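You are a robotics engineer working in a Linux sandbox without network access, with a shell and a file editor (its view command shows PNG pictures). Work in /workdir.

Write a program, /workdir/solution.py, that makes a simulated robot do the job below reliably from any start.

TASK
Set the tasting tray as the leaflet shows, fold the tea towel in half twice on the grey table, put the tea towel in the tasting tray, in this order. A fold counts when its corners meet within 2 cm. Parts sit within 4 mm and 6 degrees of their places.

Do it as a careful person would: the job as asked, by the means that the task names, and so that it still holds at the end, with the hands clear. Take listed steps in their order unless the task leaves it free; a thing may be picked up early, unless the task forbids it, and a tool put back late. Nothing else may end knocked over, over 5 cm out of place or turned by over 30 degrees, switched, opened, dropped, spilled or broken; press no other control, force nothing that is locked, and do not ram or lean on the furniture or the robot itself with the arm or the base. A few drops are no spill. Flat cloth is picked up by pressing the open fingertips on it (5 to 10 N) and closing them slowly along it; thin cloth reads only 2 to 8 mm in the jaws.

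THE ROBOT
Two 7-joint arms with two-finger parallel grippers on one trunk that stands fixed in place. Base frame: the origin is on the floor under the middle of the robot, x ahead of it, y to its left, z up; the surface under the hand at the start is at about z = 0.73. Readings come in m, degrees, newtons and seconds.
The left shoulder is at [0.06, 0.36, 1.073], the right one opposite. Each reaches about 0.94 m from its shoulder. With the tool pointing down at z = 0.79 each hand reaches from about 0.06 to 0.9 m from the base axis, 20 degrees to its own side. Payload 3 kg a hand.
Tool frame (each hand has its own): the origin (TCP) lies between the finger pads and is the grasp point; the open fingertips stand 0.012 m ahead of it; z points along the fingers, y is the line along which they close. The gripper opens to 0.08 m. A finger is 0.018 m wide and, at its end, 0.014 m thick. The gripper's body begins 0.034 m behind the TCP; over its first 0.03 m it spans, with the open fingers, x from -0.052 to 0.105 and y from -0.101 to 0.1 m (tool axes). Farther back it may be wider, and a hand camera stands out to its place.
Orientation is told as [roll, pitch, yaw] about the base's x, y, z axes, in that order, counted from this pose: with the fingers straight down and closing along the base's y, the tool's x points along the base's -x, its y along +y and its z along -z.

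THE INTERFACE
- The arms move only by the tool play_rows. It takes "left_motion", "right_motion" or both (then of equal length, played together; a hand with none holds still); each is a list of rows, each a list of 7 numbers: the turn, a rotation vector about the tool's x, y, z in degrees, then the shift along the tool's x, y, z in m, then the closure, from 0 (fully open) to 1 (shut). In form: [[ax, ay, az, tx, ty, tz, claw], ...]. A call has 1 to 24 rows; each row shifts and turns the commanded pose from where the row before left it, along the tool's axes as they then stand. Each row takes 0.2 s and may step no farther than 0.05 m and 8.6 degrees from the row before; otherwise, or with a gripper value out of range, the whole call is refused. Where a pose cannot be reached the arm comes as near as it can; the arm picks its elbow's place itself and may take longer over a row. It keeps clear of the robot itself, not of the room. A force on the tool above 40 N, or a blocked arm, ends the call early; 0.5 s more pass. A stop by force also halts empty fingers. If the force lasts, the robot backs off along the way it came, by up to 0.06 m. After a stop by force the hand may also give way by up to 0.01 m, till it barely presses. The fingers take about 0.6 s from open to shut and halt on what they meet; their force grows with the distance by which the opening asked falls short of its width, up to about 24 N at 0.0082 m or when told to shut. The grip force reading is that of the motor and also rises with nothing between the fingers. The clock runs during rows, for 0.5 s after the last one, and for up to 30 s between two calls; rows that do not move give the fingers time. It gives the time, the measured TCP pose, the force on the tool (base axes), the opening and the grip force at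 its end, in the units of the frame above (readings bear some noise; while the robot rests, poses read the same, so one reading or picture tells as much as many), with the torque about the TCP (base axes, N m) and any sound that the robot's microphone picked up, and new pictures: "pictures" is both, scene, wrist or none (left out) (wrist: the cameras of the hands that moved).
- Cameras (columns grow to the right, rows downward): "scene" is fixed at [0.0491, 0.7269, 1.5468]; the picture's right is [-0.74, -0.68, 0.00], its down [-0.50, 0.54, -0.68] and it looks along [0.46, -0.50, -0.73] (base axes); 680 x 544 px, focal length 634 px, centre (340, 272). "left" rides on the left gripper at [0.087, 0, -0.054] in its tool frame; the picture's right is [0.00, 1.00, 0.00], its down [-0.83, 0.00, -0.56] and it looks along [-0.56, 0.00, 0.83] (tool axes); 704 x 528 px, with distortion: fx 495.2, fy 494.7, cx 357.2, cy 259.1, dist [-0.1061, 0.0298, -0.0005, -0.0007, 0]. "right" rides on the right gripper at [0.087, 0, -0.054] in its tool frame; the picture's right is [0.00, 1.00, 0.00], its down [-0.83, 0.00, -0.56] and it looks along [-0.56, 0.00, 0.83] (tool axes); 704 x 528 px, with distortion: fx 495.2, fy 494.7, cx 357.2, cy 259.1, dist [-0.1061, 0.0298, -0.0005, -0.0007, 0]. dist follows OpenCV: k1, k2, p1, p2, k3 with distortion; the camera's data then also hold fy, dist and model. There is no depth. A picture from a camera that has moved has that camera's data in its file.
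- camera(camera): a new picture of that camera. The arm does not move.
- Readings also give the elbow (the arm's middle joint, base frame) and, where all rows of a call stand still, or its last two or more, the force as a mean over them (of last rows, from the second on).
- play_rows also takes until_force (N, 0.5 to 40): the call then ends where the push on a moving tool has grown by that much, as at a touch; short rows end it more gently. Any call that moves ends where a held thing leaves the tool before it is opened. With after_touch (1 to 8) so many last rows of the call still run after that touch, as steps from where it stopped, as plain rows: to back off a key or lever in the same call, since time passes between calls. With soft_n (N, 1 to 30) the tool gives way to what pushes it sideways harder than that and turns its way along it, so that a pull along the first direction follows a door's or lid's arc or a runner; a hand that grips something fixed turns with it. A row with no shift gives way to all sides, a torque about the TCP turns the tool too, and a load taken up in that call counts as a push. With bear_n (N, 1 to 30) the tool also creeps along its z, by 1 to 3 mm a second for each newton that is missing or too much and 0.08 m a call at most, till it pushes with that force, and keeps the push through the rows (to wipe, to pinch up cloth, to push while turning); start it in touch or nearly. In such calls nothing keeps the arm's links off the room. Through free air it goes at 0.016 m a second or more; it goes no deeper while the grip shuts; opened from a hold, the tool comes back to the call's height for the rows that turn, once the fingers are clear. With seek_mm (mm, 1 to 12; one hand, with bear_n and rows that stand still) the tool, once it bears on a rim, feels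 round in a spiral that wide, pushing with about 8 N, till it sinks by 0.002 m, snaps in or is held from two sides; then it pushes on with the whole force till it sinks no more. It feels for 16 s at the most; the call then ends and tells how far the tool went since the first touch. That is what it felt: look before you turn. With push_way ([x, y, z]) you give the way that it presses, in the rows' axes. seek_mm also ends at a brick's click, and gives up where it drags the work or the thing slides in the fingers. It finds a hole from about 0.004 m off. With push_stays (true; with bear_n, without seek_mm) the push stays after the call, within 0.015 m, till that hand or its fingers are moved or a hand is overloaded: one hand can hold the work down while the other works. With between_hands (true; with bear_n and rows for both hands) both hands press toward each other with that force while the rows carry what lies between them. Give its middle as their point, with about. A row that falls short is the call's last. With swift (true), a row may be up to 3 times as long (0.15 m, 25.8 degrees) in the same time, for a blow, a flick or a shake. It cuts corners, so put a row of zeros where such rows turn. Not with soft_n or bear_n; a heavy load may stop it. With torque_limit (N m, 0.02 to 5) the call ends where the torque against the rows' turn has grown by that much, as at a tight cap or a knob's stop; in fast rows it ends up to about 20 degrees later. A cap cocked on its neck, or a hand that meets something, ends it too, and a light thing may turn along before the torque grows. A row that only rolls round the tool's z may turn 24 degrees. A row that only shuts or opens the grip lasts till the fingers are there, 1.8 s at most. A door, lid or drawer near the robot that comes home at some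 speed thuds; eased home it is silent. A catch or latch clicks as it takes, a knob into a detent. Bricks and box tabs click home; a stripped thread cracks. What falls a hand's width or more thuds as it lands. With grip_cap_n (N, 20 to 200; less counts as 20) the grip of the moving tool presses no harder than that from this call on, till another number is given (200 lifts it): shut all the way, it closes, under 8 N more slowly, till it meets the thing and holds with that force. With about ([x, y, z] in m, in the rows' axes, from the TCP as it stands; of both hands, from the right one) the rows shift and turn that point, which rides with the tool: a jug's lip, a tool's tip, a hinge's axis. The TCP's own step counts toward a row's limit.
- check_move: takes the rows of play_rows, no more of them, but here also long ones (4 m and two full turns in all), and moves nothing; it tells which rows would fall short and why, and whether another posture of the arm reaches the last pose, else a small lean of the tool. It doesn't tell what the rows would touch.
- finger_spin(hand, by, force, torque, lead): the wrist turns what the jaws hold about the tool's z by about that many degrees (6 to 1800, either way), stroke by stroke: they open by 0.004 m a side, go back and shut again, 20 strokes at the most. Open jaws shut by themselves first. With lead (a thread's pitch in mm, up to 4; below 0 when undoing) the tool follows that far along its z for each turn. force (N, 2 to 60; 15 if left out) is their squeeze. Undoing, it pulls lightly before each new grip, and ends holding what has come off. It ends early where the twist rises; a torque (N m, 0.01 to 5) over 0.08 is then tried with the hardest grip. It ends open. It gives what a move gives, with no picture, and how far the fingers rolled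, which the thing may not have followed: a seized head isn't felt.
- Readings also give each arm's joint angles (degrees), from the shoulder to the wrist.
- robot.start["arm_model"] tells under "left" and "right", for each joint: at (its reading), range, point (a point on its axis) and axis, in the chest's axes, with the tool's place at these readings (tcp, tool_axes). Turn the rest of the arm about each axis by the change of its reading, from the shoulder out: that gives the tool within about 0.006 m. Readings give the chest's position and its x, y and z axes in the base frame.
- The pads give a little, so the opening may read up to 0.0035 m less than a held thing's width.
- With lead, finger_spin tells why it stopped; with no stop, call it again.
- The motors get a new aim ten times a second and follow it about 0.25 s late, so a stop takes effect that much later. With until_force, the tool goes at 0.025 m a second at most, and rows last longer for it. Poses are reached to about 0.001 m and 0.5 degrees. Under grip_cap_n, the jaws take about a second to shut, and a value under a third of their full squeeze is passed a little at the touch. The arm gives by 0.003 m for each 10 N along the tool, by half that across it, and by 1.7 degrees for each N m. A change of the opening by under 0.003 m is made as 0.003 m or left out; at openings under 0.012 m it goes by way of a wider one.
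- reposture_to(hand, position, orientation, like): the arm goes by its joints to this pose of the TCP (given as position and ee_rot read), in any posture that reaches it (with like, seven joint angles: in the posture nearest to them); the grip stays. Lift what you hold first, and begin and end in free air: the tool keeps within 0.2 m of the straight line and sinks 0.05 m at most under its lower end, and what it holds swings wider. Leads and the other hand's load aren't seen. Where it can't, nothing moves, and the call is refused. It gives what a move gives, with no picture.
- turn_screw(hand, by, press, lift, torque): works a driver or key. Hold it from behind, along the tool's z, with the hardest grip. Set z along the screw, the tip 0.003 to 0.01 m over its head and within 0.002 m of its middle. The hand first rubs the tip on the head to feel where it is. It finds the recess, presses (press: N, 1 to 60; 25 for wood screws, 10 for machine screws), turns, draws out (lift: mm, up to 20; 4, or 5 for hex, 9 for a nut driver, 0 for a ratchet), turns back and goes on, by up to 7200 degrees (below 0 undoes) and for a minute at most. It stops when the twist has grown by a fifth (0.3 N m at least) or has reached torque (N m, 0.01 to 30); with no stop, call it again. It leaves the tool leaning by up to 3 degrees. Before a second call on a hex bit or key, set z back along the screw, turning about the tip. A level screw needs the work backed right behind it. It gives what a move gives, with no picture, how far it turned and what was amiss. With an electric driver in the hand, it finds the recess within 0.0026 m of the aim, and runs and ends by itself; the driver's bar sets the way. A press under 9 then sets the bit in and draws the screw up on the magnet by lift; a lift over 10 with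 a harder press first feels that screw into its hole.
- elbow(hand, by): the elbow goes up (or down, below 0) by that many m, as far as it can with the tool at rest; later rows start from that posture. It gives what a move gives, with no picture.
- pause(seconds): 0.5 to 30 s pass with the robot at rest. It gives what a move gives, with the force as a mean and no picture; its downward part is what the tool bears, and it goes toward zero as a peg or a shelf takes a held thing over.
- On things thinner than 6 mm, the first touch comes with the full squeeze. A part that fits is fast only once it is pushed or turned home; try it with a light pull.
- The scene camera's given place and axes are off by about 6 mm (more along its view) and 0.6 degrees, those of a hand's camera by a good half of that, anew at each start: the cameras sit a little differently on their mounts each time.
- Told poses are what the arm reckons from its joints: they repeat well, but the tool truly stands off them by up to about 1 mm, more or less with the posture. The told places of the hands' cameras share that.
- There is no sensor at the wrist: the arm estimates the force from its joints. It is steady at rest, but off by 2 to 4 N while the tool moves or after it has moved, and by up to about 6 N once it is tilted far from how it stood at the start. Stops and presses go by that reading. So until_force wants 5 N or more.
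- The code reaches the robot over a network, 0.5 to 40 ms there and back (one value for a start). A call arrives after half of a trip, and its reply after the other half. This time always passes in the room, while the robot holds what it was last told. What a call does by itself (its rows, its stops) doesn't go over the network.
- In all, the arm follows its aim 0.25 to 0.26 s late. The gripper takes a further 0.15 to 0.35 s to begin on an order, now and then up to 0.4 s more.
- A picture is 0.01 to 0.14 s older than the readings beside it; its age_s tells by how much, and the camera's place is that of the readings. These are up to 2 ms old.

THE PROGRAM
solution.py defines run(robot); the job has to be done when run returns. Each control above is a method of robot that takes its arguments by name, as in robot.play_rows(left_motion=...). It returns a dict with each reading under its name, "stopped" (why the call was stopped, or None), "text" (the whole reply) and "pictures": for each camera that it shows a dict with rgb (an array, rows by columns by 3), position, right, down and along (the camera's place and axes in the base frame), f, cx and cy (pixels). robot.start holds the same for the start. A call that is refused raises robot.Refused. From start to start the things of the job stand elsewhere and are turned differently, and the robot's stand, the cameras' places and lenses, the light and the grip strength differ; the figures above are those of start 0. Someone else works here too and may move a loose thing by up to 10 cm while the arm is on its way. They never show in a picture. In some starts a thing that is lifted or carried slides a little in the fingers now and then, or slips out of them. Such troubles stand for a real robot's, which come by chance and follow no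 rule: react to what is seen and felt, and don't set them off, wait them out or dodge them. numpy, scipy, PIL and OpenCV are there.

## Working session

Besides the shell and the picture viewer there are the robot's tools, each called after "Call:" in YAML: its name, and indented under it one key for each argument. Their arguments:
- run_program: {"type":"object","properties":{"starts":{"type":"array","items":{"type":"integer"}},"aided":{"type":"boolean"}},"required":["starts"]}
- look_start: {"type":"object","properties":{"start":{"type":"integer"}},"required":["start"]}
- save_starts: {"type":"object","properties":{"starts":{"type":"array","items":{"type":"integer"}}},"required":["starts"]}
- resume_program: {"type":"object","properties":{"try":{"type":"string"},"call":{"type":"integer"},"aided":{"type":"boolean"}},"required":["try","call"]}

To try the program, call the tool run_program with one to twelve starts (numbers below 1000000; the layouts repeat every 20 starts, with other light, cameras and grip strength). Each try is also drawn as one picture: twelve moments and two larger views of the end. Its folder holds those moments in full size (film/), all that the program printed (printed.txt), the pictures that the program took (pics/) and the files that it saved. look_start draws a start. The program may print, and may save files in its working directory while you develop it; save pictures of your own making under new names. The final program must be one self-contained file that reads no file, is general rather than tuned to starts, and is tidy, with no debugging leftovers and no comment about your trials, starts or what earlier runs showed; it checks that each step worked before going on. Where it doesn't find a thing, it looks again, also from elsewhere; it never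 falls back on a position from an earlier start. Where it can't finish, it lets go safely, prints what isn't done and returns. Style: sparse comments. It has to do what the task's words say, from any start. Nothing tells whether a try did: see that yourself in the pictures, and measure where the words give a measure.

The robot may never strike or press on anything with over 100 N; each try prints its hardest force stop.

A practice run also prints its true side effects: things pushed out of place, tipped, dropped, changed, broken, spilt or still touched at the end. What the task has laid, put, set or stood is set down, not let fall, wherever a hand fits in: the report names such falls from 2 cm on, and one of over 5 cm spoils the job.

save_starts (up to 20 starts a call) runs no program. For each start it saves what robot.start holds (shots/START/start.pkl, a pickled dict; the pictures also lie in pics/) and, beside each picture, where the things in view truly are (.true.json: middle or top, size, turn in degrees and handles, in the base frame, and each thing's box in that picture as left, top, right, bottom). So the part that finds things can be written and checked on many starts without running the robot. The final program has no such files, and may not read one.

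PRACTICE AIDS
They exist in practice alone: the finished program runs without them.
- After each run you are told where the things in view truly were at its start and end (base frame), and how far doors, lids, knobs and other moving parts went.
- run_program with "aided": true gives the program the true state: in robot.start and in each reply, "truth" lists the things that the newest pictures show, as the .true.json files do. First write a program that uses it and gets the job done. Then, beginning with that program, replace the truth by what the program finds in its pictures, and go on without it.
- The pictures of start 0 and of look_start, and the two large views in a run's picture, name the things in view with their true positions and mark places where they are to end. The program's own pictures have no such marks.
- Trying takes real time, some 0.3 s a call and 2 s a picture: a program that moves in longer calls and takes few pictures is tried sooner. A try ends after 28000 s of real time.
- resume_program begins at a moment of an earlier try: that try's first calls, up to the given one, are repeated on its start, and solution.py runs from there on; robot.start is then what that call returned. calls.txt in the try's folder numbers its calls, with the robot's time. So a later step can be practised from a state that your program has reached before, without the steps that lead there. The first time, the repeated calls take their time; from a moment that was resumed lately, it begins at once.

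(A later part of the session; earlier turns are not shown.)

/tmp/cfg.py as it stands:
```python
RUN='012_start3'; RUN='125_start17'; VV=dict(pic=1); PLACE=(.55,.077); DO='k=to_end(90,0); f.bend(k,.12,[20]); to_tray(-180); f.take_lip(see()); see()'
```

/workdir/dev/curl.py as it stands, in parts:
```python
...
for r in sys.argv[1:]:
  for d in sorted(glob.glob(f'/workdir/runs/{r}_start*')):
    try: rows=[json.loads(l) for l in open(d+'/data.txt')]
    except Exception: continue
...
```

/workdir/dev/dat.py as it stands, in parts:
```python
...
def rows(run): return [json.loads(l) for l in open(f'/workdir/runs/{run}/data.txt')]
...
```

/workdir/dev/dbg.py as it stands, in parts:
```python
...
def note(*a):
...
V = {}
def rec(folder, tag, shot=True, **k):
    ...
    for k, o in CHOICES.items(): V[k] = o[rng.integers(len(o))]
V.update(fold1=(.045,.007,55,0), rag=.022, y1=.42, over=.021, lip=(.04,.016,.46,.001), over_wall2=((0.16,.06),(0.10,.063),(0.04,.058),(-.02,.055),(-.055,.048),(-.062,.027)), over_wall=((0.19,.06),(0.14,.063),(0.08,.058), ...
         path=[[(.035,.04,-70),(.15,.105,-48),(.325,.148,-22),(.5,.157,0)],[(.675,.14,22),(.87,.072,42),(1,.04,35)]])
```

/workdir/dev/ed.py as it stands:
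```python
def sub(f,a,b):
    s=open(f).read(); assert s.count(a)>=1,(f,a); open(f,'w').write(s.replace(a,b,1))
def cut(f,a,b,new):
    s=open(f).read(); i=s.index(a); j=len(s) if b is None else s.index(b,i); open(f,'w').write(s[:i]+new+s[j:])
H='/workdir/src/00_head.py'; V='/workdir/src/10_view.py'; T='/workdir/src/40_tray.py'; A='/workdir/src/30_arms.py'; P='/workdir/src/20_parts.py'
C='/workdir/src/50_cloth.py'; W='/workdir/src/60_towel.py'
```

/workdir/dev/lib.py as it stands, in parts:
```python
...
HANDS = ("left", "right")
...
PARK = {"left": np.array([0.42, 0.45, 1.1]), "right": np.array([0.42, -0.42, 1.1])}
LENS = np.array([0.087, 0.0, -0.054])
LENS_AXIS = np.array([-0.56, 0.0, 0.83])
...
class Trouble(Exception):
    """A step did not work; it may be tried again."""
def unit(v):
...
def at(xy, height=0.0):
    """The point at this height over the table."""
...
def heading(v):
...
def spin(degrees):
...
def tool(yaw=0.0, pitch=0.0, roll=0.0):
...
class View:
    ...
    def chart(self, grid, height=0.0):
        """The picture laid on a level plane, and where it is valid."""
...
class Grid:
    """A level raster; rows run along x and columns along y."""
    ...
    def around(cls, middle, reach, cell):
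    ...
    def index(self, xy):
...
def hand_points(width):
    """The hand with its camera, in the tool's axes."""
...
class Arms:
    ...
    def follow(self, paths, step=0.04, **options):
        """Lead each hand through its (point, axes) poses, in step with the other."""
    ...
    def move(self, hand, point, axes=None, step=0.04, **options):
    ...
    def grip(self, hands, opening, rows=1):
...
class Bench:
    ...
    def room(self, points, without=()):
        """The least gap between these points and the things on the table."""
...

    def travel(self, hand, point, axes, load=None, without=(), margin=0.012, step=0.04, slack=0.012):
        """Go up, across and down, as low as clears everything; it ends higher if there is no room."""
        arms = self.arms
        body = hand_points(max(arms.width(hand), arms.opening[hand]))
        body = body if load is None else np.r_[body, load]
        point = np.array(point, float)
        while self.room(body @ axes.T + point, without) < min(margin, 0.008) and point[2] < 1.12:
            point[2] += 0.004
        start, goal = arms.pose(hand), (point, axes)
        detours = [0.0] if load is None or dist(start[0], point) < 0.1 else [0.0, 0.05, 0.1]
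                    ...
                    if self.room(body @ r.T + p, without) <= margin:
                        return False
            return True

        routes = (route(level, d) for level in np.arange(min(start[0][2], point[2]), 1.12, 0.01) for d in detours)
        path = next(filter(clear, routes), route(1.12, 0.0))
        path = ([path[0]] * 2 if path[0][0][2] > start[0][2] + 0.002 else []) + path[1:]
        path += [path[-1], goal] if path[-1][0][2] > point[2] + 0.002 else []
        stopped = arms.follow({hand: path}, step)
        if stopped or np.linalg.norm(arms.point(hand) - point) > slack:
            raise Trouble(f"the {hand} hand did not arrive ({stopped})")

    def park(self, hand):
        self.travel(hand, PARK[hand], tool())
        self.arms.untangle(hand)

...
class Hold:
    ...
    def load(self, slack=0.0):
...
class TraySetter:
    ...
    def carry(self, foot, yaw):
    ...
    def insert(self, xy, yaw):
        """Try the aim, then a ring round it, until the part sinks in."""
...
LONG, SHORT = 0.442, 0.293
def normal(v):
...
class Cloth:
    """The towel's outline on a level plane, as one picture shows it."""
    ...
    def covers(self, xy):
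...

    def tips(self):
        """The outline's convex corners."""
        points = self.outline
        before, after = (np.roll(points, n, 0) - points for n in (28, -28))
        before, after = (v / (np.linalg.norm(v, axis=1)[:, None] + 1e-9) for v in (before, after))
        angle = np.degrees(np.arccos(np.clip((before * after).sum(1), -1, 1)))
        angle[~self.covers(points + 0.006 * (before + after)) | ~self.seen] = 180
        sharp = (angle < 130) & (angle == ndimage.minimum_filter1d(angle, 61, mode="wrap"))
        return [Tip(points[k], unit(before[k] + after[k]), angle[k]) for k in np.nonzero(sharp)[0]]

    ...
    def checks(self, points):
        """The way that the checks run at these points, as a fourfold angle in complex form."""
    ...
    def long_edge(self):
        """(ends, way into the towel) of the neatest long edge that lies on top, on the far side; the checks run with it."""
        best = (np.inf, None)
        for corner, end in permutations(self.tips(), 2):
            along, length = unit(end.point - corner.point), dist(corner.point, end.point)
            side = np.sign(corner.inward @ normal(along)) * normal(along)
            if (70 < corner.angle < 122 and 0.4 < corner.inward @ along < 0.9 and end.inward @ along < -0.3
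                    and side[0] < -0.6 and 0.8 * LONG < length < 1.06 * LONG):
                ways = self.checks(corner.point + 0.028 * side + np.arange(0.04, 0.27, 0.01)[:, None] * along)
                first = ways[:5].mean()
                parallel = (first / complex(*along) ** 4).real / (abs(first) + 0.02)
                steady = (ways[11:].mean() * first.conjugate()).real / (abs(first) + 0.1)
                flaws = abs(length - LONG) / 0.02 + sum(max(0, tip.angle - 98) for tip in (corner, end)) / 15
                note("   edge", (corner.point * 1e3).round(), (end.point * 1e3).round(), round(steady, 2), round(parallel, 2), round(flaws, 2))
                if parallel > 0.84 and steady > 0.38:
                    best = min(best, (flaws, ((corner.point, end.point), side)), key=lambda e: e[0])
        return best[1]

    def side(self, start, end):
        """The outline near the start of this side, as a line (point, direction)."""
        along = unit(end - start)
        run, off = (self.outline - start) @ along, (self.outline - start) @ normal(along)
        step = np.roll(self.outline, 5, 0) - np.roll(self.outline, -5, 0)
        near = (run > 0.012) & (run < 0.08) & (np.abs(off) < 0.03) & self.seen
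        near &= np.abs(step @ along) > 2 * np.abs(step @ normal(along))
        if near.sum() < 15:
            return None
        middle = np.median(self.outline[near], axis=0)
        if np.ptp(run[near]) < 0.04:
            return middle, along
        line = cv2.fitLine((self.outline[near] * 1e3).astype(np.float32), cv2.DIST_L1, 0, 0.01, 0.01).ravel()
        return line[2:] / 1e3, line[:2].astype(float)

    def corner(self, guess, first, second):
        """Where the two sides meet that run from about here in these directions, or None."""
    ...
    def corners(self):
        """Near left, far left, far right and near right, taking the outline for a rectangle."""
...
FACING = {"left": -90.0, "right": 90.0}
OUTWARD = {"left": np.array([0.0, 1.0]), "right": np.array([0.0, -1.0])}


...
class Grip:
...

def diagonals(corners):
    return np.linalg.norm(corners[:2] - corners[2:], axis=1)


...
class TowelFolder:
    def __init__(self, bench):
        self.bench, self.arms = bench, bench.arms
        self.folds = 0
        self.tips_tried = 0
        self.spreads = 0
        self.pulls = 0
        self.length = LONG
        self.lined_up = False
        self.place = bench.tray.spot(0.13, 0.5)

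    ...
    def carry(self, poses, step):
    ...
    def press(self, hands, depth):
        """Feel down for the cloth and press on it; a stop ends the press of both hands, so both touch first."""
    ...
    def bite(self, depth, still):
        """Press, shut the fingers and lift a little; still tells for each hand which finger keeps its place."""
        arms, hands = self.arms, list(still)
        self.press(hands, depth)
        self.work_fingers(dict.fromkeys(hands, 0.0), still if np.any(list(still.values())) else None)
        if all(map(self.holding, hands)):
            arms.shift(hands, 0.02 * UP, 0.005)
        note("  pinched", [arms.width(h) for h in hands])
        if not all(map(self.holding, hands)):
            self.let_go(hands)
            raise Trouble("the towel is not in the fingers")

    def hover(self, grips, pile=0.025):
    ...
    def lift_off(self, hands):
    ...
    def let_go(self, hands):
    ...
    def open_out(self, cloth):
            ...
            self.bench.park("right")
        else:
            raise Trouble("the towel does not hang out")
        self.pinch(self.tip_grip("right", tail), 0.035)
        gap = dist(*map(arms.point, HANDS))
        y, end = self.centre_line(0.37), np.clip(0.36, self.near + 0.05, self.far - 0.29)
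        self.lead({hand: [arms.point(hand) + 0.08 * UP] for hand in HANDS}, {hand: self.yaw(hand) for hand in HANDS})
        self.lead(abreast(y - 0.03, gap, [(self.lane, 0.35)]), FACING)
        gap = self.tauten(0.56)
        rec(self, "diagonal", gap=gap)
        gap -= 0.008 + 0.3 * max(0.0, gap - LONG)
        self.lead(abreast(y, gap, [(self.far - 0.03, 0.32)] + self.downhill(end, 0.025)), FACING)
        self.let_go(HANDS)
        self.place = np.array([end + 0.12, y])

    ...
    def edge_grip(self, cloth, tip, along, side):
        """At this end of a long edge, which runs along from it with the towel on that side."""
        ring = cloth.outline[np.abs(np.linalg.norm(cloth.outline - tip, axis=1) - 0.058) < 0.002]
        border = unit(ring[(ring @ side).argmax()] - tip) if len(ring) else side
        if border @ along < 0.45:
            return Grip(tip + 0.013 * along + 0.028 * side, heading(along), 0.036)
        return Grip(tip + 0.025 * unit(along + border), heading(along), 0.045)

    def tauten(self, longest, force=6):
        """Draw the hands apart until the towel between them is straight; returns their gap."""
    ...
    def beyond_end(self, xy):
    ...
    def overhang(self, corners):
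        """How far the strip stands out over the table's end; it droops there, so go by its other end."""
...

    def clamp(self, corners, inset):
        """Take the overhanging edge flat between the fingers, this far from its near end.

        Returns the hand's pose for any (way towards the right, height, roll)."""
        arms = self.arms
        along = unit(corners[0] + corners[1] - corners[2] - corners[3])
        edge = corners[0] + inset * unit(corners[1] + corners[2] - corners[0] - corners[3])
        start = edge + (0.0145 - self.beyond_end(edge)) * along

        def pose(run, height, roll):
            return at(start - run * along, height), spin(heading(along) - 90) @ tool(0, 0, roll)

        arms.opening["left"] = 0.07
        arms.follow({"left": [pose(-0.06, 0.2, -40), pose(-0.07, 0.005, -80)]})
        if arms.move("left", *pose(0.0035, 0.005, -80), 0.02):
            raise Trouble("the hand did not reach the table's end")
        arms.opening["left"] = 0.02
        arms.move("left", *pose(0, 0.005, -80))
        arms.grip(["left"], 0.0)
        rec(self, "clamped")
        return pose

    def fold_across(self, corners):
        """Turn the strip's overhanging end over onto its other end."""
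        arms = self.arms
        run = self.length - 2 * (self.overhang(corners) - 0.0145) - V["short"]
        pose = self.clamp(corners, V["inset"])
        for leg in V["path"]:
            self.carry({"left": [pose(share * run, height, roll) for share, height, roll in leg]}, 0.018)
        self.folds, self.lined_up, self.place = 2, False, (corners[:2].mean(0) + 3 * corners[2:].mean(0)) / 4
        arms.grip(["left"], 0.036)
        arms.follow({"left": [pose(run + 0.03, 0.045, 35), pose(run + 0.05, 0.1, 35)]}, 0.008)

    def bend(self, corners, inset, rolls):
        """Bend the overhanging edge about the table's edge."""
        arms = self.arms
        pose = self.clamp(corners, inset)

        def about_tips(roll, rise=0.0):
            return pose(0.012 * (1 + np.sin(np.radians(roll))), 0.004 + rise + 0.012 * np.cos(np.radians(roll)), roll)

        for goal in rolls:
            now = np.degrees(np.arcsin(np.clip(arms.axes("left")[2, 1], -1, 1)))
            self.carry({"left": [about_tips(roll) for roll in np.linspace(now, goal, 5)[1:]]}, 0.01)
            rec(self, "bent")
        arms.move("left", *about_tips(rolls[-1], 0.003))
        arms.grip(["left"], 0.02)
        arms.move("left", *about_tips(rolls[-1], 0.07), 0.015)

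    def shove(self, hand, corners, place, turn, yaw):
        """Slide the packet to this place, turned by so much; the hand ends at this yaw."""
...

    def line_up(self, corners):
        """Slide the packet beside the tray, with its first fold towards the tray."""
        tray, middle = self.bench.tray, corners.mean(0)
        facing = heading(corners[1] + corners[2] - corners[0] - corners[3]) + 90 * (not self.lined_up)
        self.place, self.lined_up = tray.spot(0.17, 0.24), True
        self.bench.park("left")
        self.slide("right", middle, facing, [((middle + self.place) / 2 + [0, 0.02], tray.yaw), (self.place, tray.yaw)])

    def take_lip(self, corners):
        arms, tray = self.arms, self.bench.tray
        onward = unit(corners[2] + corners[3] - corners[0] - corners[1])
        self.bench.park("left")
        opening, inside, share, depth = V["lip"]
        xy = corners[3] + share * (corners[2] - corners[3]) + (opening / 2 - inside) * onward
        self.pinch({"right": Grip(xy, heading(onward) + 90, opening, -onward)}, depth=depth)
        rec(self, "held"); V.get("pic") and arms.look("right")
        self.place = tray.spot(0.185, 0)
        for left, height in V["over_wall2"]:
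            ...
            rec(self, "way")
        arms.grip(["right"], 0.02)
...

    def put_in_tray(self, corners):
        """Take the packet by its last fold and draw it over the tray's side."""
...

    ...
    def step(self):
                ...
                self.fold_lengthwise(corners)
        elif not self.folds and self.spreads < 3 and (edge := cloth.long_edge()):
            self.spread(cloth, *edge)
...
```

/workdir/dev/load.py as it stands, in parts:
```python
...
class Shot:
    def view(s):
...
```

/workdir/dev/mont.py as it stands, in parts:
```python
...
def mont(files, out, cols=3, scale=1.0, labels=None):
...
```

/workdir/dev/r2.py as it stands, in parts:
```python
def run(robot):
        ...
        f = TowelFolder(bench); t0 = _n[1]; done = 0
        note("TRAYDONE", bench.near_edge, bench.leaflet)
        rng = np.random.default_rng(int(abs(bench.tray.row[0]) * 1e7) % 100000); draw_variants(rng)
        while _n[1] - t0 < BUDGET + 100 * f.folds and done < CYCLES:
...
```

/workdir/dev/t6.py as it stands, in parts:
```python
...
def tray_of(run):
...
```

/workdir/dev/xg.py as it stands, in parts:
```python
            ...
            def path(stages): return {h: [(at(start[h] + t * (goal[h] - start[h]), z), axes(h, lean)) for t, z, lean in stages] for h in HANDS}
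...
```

View /workdir/view/a.png

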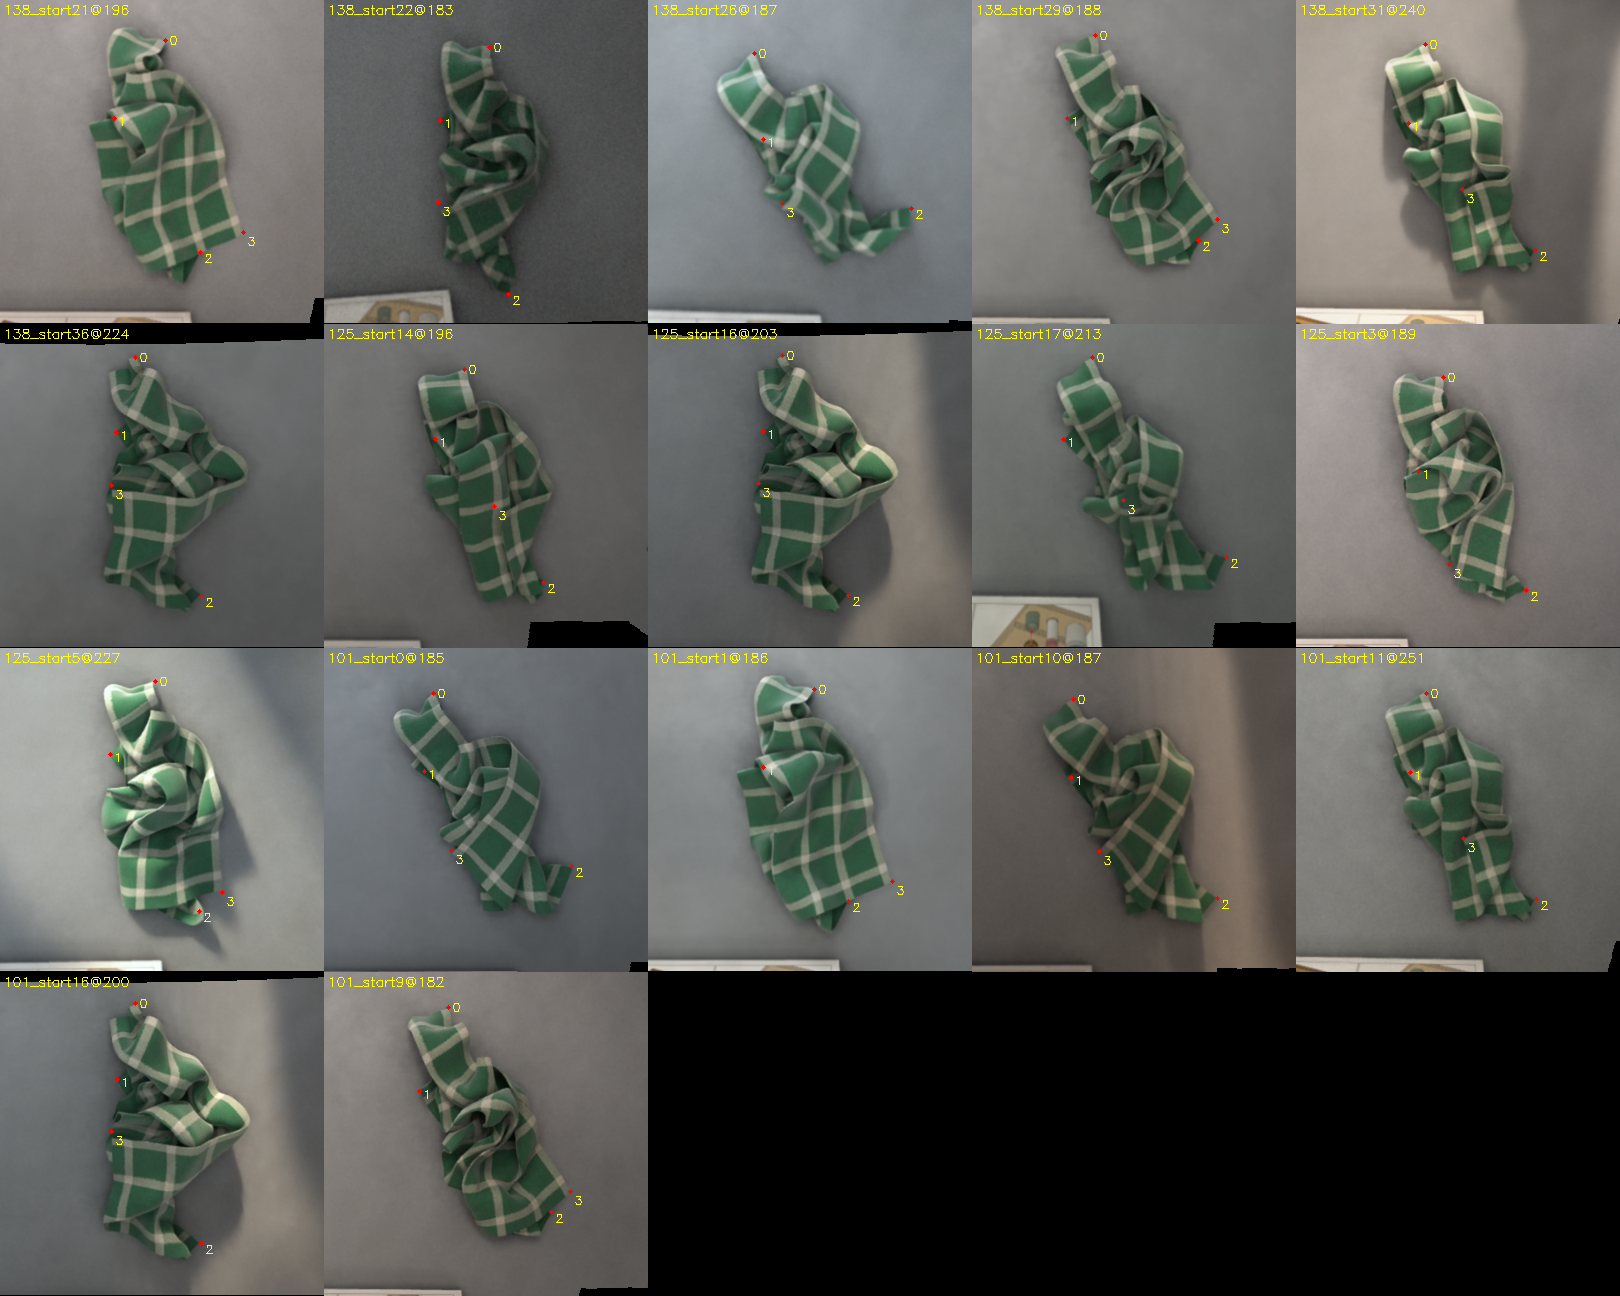

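```bash
cd /workdir; python3 dev/top.py .27 .72 4 138_start26@270,283,349,379,425 138_start21@381,400 138_start22@364,377,403 138_start36@337,367
```

```text
(no output)
```

View /workdir/view/a.png

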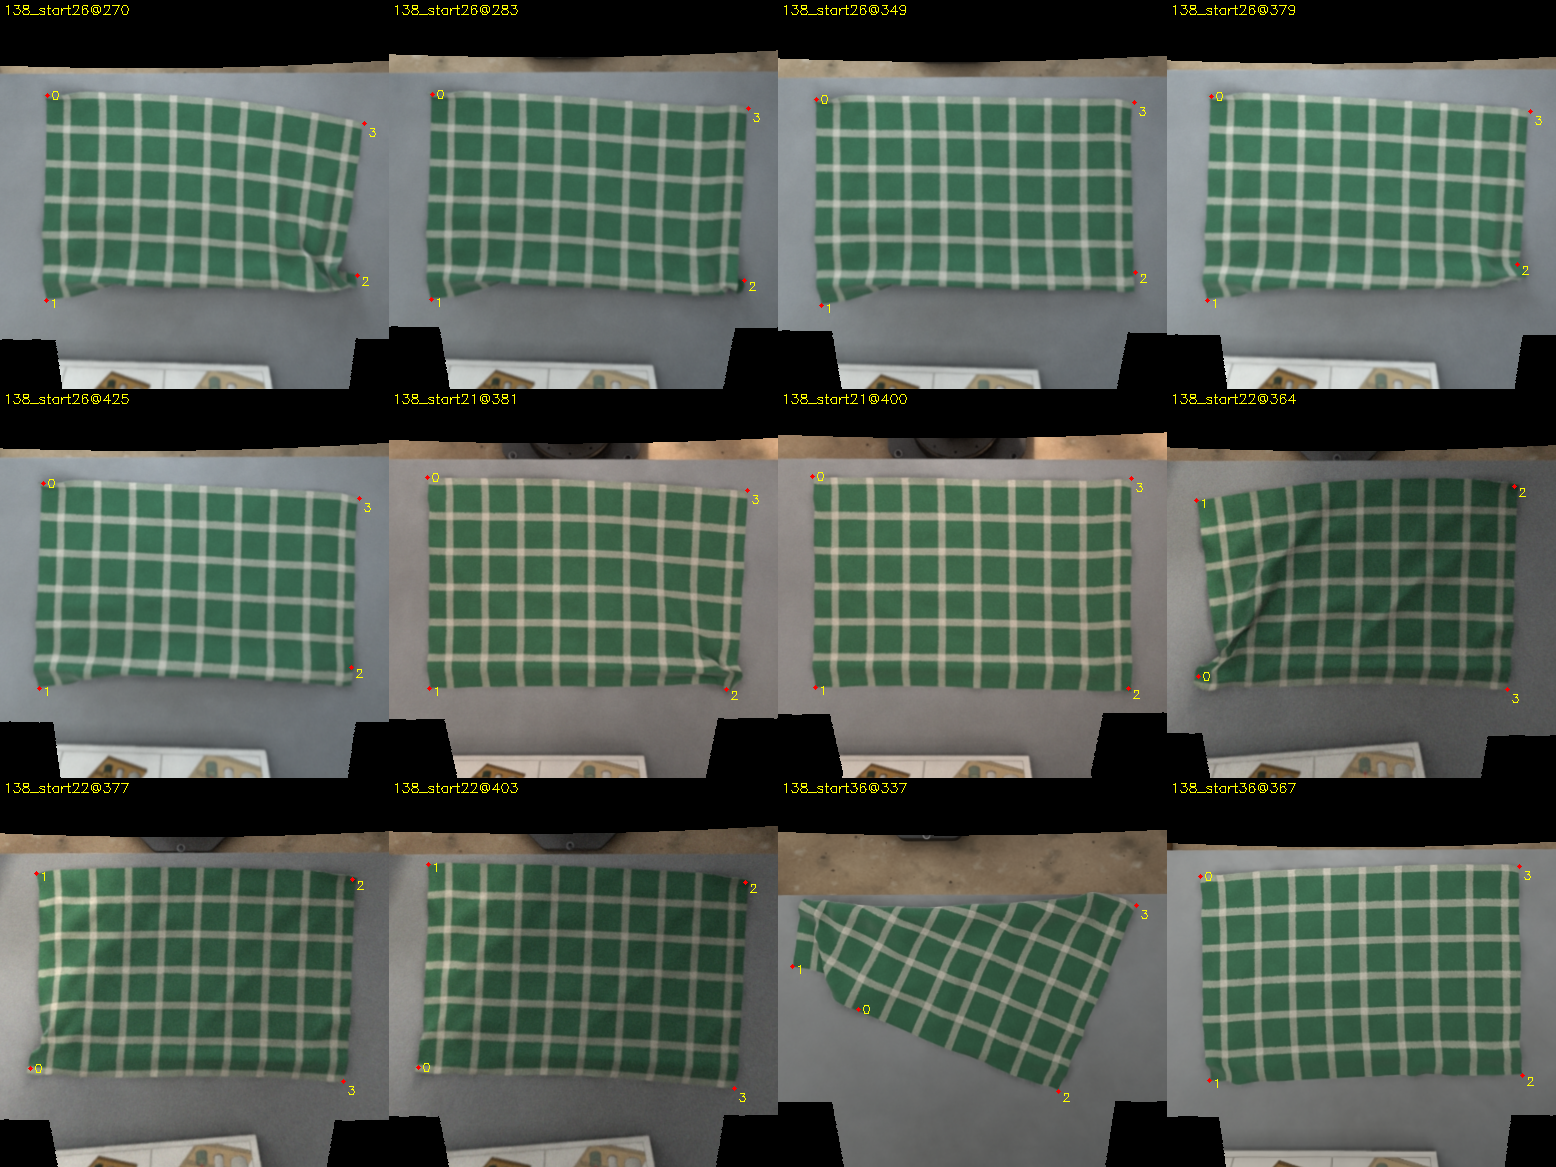

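```bash
cd /workdir; ls bak; grep -l "crimp" bak/*/60_towel.py; f=$(grep -l "def crimp" bak/*/60_towel.py | tail -1); echo $f; sed -n '/def crimp/,/^$/p' $f; grep -n crimp $f; grep -n -A14 "def crimp" dev/x*.py | head -60; cat dev/t6.py
```

```text
src_011
src_012
src_043
src_047
src_060
src_063
src_076
src_096
src_125
src_129
src_132
src_138
bak/src_076/60_towel.py
bak/src_096/60_towel.py
bak/src_096/60_towel.py
    def crimp(self, corners):
        """Raise a low ridge behind each far corner and draw it out again; that takes out an upward curl."""
        self.crimped = True
        along, side = unit(corners[1] - corners[2]), unit(corners[0] + corners[3] - corners[1] - corners[2])
        self.hover({"left": Grip(corners[1] - 0.018 * along + 0.035 * side, heading(-along)),
                    "right": Grip(corners[2] + 0.018 * along + 0.035 * side, heading(along))})
        self.press(HANDS, 0.002)
        for opening in (0.034, 0.07):
            self.work_fingers(dict.fromkeys(HANDS, opening), dict.fromkeys(HANDS, side))
        self.lift_off(HANDS)

62:        self.crimped = False
303:        self.spreads, self.pulls, self.crimped = self.spreads + 1, 0, False
323:    def crimp(self, corners):
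325:        self.crimped = True
450:        elif self.is_rectangle(cloth, corners, SHORT, LONG, 0.04, 0.035) and not self.crimped:
451:            self.crimp(corners)
import sys; sys.path.insert(0,'/workdir/dev')
import lib; lib.note=lambda *a: print(*a) if VERB else None
from load import *
import pickle
VERB=False
exec(open('/workdir/dev/states.py').readline())
def tray_of(run):
    f=f'/workdir/runs/{run}/state.pkl'
    if os.path.exists(f): s=pickle.load(open(f,'rb')); return Tray(np.array(s[0]),s[1])
    k=run.split('_')[1]
    for n,s in STATES.items():
        if n.split('_')[1]==k: return Tray(np.array(s[0]),s[1])
    return Tray(np.array([.3,-.6]),0)
def draw(run,v,half=None,quad=False,height=.003,scale=1):
    c=v.place+v.pose()[1][:,2]*(v.place[2]-TABLE)/-v.pose()[1][2,2]
    g=Grid.around(c,.42,.001); cl=Cloth(v,g,tray_of(run),height)
    rgb,ok=v.chart(g,height); im=np.ascontiguousarray((rgb*ok[...,None]).astype(np.uint8)[...,::-1])
    im=cv2.resize(im,None,fx=scale,fy=scale)
    px=lambda p: tuple(int(round((x+.5)*scale-.5)) for x in g.index(p)[::-1])
    for p in cl.outline[::3]: cv2.circle(im,px(p),0,(255,0,255),-1)
    for t in cl.tips(): cv2.line(im,px(t.point),px(t.point+.02*t.inward),(0,255,255),1); cv2.putText(im,str(int(t.angle)),px(t.point-.012*t.inward),0,.4,(0,255,255))
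    e=cl.long_edge()
    if e: cv2.line(im,px(e[0].point),px(e[1].point),(255,255,0),1)
    if quad:
        q=cl.corners()
        for p in q: cv2.circle(im,px(p),4,(0,0,255),1)
    m=np.array(px(cl.middle)); h=(np.array(half or (.19,.26))*1000*scale).astype(int)
    im=np.pad(im,((600,600),(600,600),(0,0)))[m[1]+600-h[0]:m[1]+600+h[0],m[0]+600-h[1]:m[0]+600+h[1]]
    return cl,np.ascontiguousarray(im)
if __name__=='__main__':
    out=[];names=[]; VERB=True
    for a in sys.argv[1:]:
        run,ks=a.split('@'); S,log=load(run)
        for k in ks.split(','):
            k=[c for c in S if S[c].hand=='left'][0] if k=='L' else int(k)
            cl,im=draw(run,S[k].view(),quad=True); out.append(im); names.append(f'{run}@{k}')
            q=cl.corners(); print(names[-1],'area %.4f'%cl.area,cl.whole,np.array([dist(q[i],q[i-1]) for i in range(4)])*1e3,'rag %.1f'%(cl.raggedness(q)*1e3))
    mont(out,'/workdir/view/a.png',3,1,names)
```

```bash
cd /workdir; cat > dev/land.py <<'E'
import sys; sys.path.insert(0,'/workdir/dev')
from t6 import *
import t6, json, glob
out=[];names=[]
for r in sys.argv[1:]:
  for d in sorted(glob.glob(f'/workdir/runs/{r}_start*')):
    run=d.split('/')[-1]
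    try: rows=[json.loads(l) for l in open(d+'/data.txt')]
    except Exception: continue
    ks=[b for a,b in zip(rows,rows[1:]) if a['tag']=='diagonal' and b['tag']=='look']
    if not ks: continue
    S,log=load(run)
    for x in ks:
        k=x['n']; T=np.array(x['T']); v=S[max(c for c in S if c<=k and S[c].hand in HANDS)].view()
        cl=Cloth(v,Grid.around(T.mean(0)[:2],.42,.001),tray_of(run))
        g=Grid(cl.middle-[.13,.31],cl.middle+[.22,.31],.002); rgb,ok=v.chart(g,.003); im=np.ascontiguousarray((rgb*ok[...,None]).astype(np.uint8)[...,::-1])
        px=lambda p: tuple(int(round(x)) for x in g.index(p[:2])[::-1])
        for i,p in enumerate(T): cv2.circle(im,px(p),2,(0,0,255),-1)
        e=cl.long_edge()
        if e:
            cv2.line(im,px(e[0][0]),px(e[0][1]),(255,255,0),1); cv2.circle(im,px(e[0][0]),5,(255,255,0),1)
        out.append(im); names.append(f'{run}@{k}'.replace('_start','_'))
print(len(out)); mont(out,'/workdir/view/a.png',5,1,names)
E
python3 - <<'E'
import sys; sys.path.insert(0,'/workdir/dev')
from ed import *
sub(C,'''np.roll(points, n, 0) - points for n in (28, -28))''','''np.roll(points, n, 0) - points for n in (40, -40))''')
cut(C,'''            if (70 < corner.angle < 122''','''    def side(self''','''            if (70 < corner.angle < 128 and 0.35 < corner.inward @ along < 0.92 and end.inward @ along < -0.3
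                    and side[0] < -0.6 and 0.78 * LONG < length < 1.06 * LONG):
                ways = self.checks(corner.point + 0.028 * side + np.arange(0.04, 0.27, 0.01)[:, None] * along)
                first = ways[:5].mean()
                parallel = (first / complex(*along) ** 4).real / (abs(first) + 0.02)
                steady = (ways[11:].mean() * first.conjugate()).real / (abs(first) + 0.1)
                flaws = abs(length - LONG) / 0.02 + sum(max(0, tip.angle - 98) for tip in (corner, end)) / 15
                note("   edge", (corner.point * 1e3).round(), (end.point * 1e3).round(), round(steady, 2), round(parallel, 2), round(flaws, 2))
                if parallel > 0.4 and steady > 0.25:
                    best = min(best, (flaws - 10 * steady - 5 * parallel, ((corner.point, end.point), side)), key=lambda e: e[0])
        return best[1]

''')
E
./mk; python3 dev/land.py 101 125 138
```

```text
35
```

View /workdir/view/a.png

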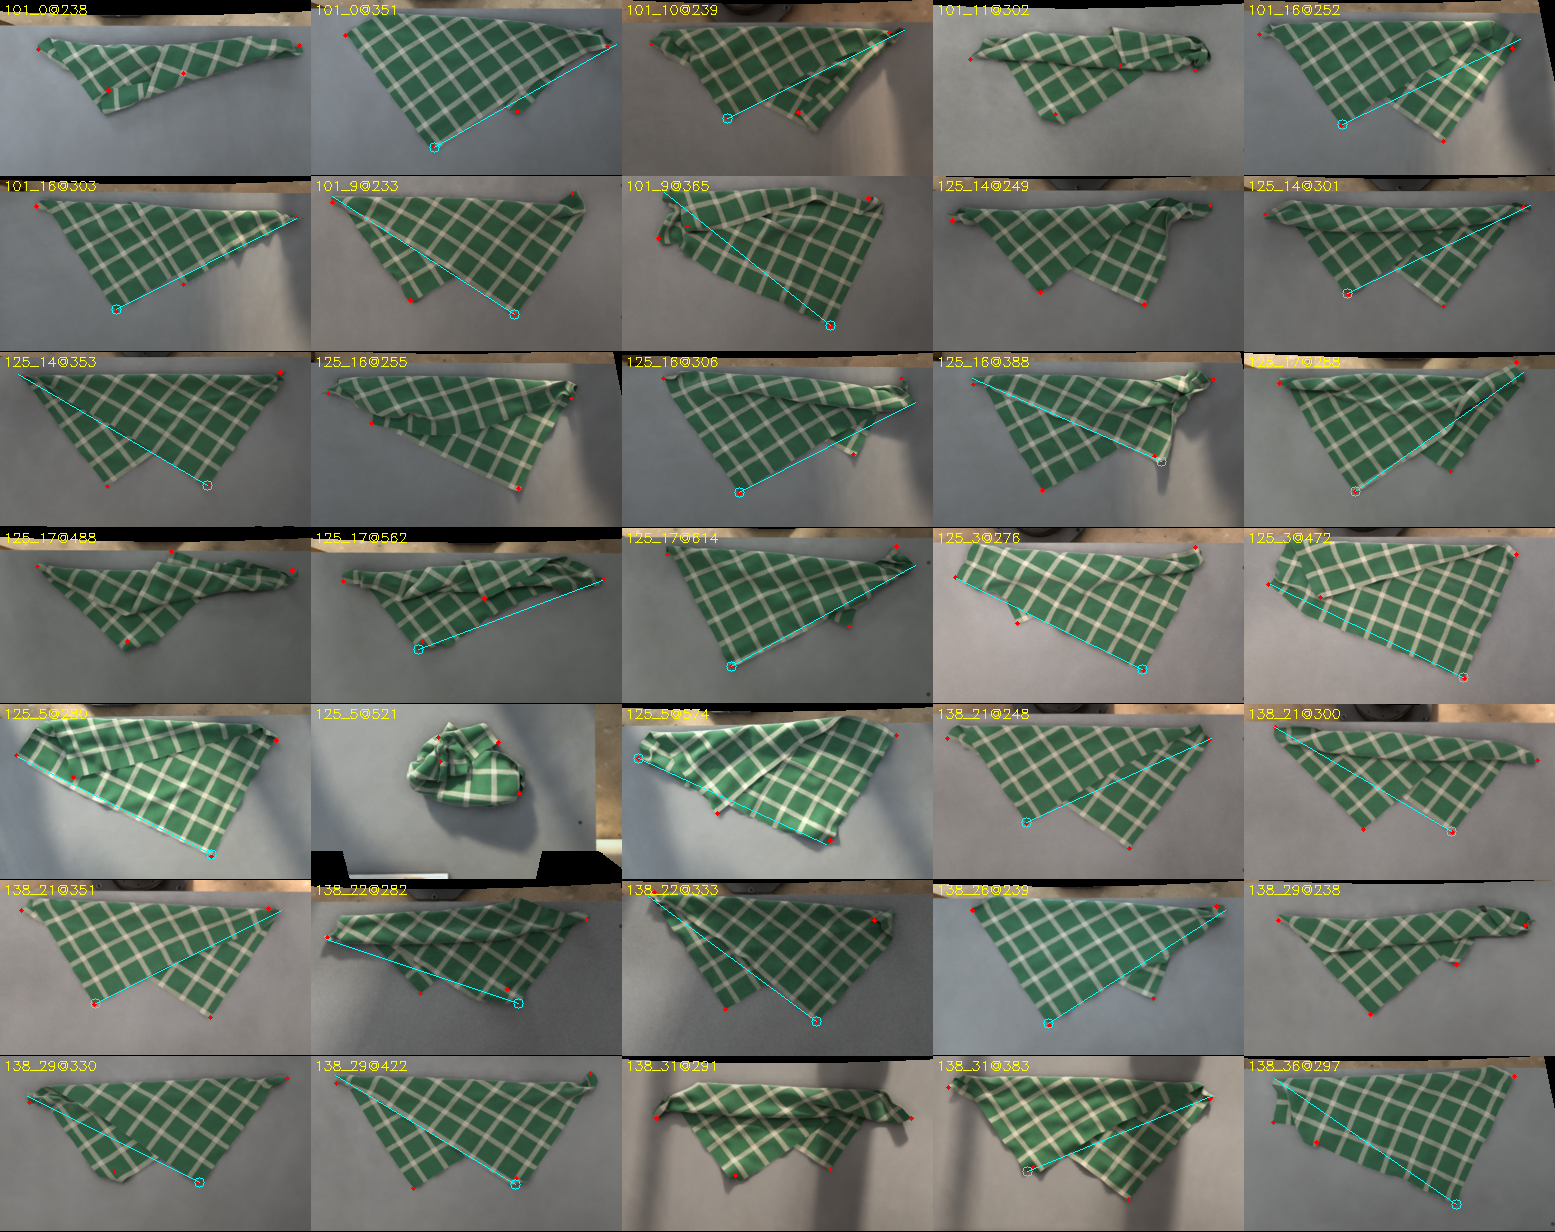

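```bash
cd /workdir; python3 - <<'E'
import sys; sys.path.insert(0,'/workdir/dev')
from ed import *
sub(C,'''    def tips(self):
        """The outline's convex corners."""''','''    def tips(self, arm):
        """The outline's convex corners, judged over so many cells."""''')
sub(C,'for n in (40, -40))','for n in (arm, -arm))')
sub(C,'permutations(self.tips(), 2)','permutations(self.tips(28) + self.tips(42), 2)')
sub(C,'''                if parallel > 0.4 and steady > 0.25:''','''                free = not self.covers(corner.point - 0.014 * side + np.arange(0.03, 0.11, 0.01)[:, None] * along).any()
                if free and parallel > 0.4 and steady > 0.25:''')
sub(W,'''self.spreads < 3 and (edge''','''self.spreads < 3 and cloth.area > 0.064 and (edge''')
# a hand that the other arm stands in the way of steps aside first
sub(A,'''step=0.04, slack=0.012):
        """Go up''','''step=0.04, slack=0.012, again=True):
        """Go up''')
sub(A,'''        stopped = arms.follow({hand: path}, step)
''','''        stopped = arms.follow({hand: path}, step)
        if again and not stopped and load is None and np.linalg.norm(arms.point(hand) - point) > slack:
            self.step_aside(hand)
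            return self.travel(hand, point, axes, load, without, margin, step, slack, False)
''')
sub(A,'''    def park(self, hand):''','''    def step_aside(self, hand):
        """Away from the other arm, as far as there is room."""
        point, axes = self.arms.pose(hand)
        body = hand_points(0.08) @ axes.T + point
        for shift in (0.15, 0.1, 0.05):
            shift = np.r_[shift * OUTWARD[hand], 0]
            if min(self.room(body + t * shift) for t in np.linspace(0.1, 1, 10)) > 0.012:
                self.arms.shift([hand], shift)
                break

    def park(self, hand):''')
sub(W,'''OUTWARD = {"left": np.array([0.0, 1.0]), "right": np.array([0.0, -1.0])}
''','')
sub(H,'''LENS = np''','''OUTWARD = {"left": np.array([0.0, 1.0]), "right": np.array([0.0, -1.0])}
LENS = np''')
sub(W,'''        self.lift_off(HANDS)

    def stretch''','''        self.lift_off(HANDS)
        self.bench.step_aside("right")

    def stretch''')
# missed pinches: press harder next time
sub(W,'''        self.press(hands, depth)
        self.work''','''        self.press(hands, max(depth, min(0.0025 + 0.0012 * self.misses, 0.005)))
        self.work''')
sub(W,'''            self.let_go(hands)
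            raise Trouble("the towel is not in the fingers")
''','''            self.misses += 1
            self.let_go(hands)
            raise Trouble("the towel is not in the fingers")
        self.misses = 0
''')
sub(W,'''        self.tips_tried = 0
''','''        self.tips_tried = 0
        self.misses = 0
''')
sub(W,'''        if border @ along < 0.45:
            return Grip(tip + 0.013 * along + 0.028 * side, heading(along), 0.036)
        return Grip(tip + 0.025 * unit(along + border), heading(along), 0.045)''','''        tip = tip + 0.004 * self.misses * along
        if border @ along < 0.45:
            return Grip(tip + 0.013 * along + 0.028 * side, heading(along), 0.036)
        return Grip(tip + 0.025 * unit(along + border), heading(along), 0.045)''')
cut(W,'    def bend(self','    def line_up','')
cut(W,'    def take_lip','    def put_in_tray','')
cut(W,'    def clamp(self','    def line_up','''    def fold_across(self, corners):
        """Take the strip's overhanging end flat between the fingers and turn it over onto the other end."""
        arms = self.arms
        along = unit(corners[0] + corners[1] - corners[2] - corners[3])
        edge = corners[0] - V["inset"] * normal(along)
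        start = edge + (0.0145 - self.beyond_end(edge)) * along
        length = self.length - 2 * (self.overhang(corners) - 0.0145) - V["short"]

        def pose(run, height, roll):
            # The upper half is laid a little askew; drawing the packet into the tray shifts it back.
            askew = max(run, 0) / length * V["hedge"]
            return at(start - run * along + askew * normal(along), height), spin(heading(along) - 90) @ tool(0, 0, roll)

        arms.opening["left"] = 0.07
        arms.follow({"left": [pose(-0.06, 0.2, -40), pose(-0.07, 0.005, -80)]})
        if arms.move("left", *pose(0.0035, 0.005, -80), 0.02):
            raise Trouble("the hand did not reach the table's end")
        arms.opening["left"] = 0.02
        arms.move("left", *pose(0, 0.005, -80))
        arms.grip(["left"], 0.0)
        rec(self, "clamped")
        for leg in V["path"]:
            self.carry({"left": [pose(share * length, height, roll) for share, height, roll in leg]}, 0.018)
        self.folds, self.lined_up, self.place = 2, False, (corners[:2].mean(0) + 3 * corners[2:].mean(0)) / 4
        arms.grip(["left"], 0.036)
        arms.follow({"left": [pose(length + 0.03, 0.045, 35), pose(length + 0.05, 0.1, 35)]}, 0.008)

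''')
sub(W,"gap = self.tauten(0.56)","gap = self.tauten(V['span'])")
E
sed -i 's/V.update(fold1=/V.update(hedge=.007, span=.56, fold1=/' dev/dbg.py; sed -i 's/cl.tips()/cl.tips(28)/' dev/t6.py
./mk; python3 dev/land.py 101 125 138
```

```text
35
```

View /workdir/view/a.png

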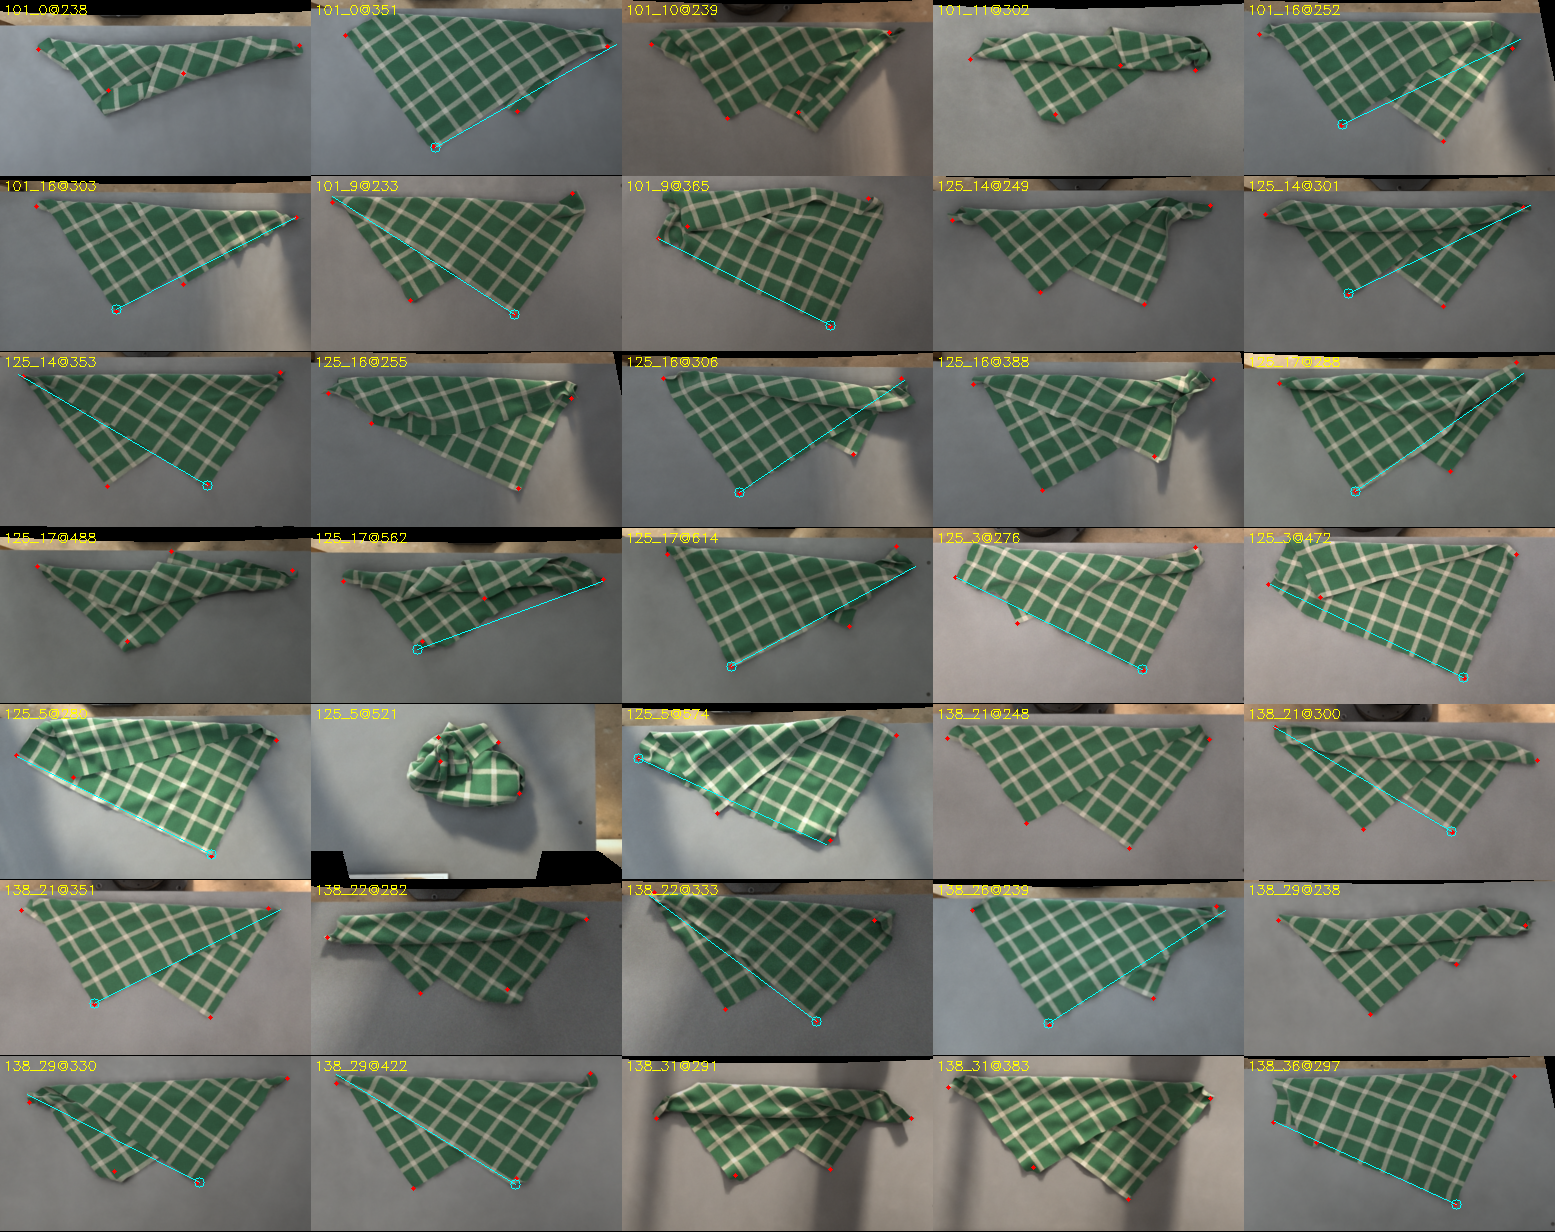

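```bash
cd /workdir; python3 - <<'E'
import sys; sys.path.insert(0,'/workdir/dev')
from ed import *
sub(C,'corner.point - 0.014 * side + np.arange(0.03, 0.11, 0.01)','corner.point - 0.009 * side + np.arange(0.03, 0.075, 0.01)')
E
sed -i 's/note("TRAYDONE", bench.near_edge, bench.leaflet)/note("TRAYDONE")/; s/; draw_variants(rng)/; draw_variants(rng); note("LOOK variants", {k: V[k] for k in CHOICES})/' dev/r2.py
echo 'BUDGET=520; CYCLES=1; CHOICES=dict(span=[.56,.475])' > /tmp/cfg.py; ./mk dev/dbg.py dev/r2.py /tmp/cfg.py
```

```text
(no output)
```

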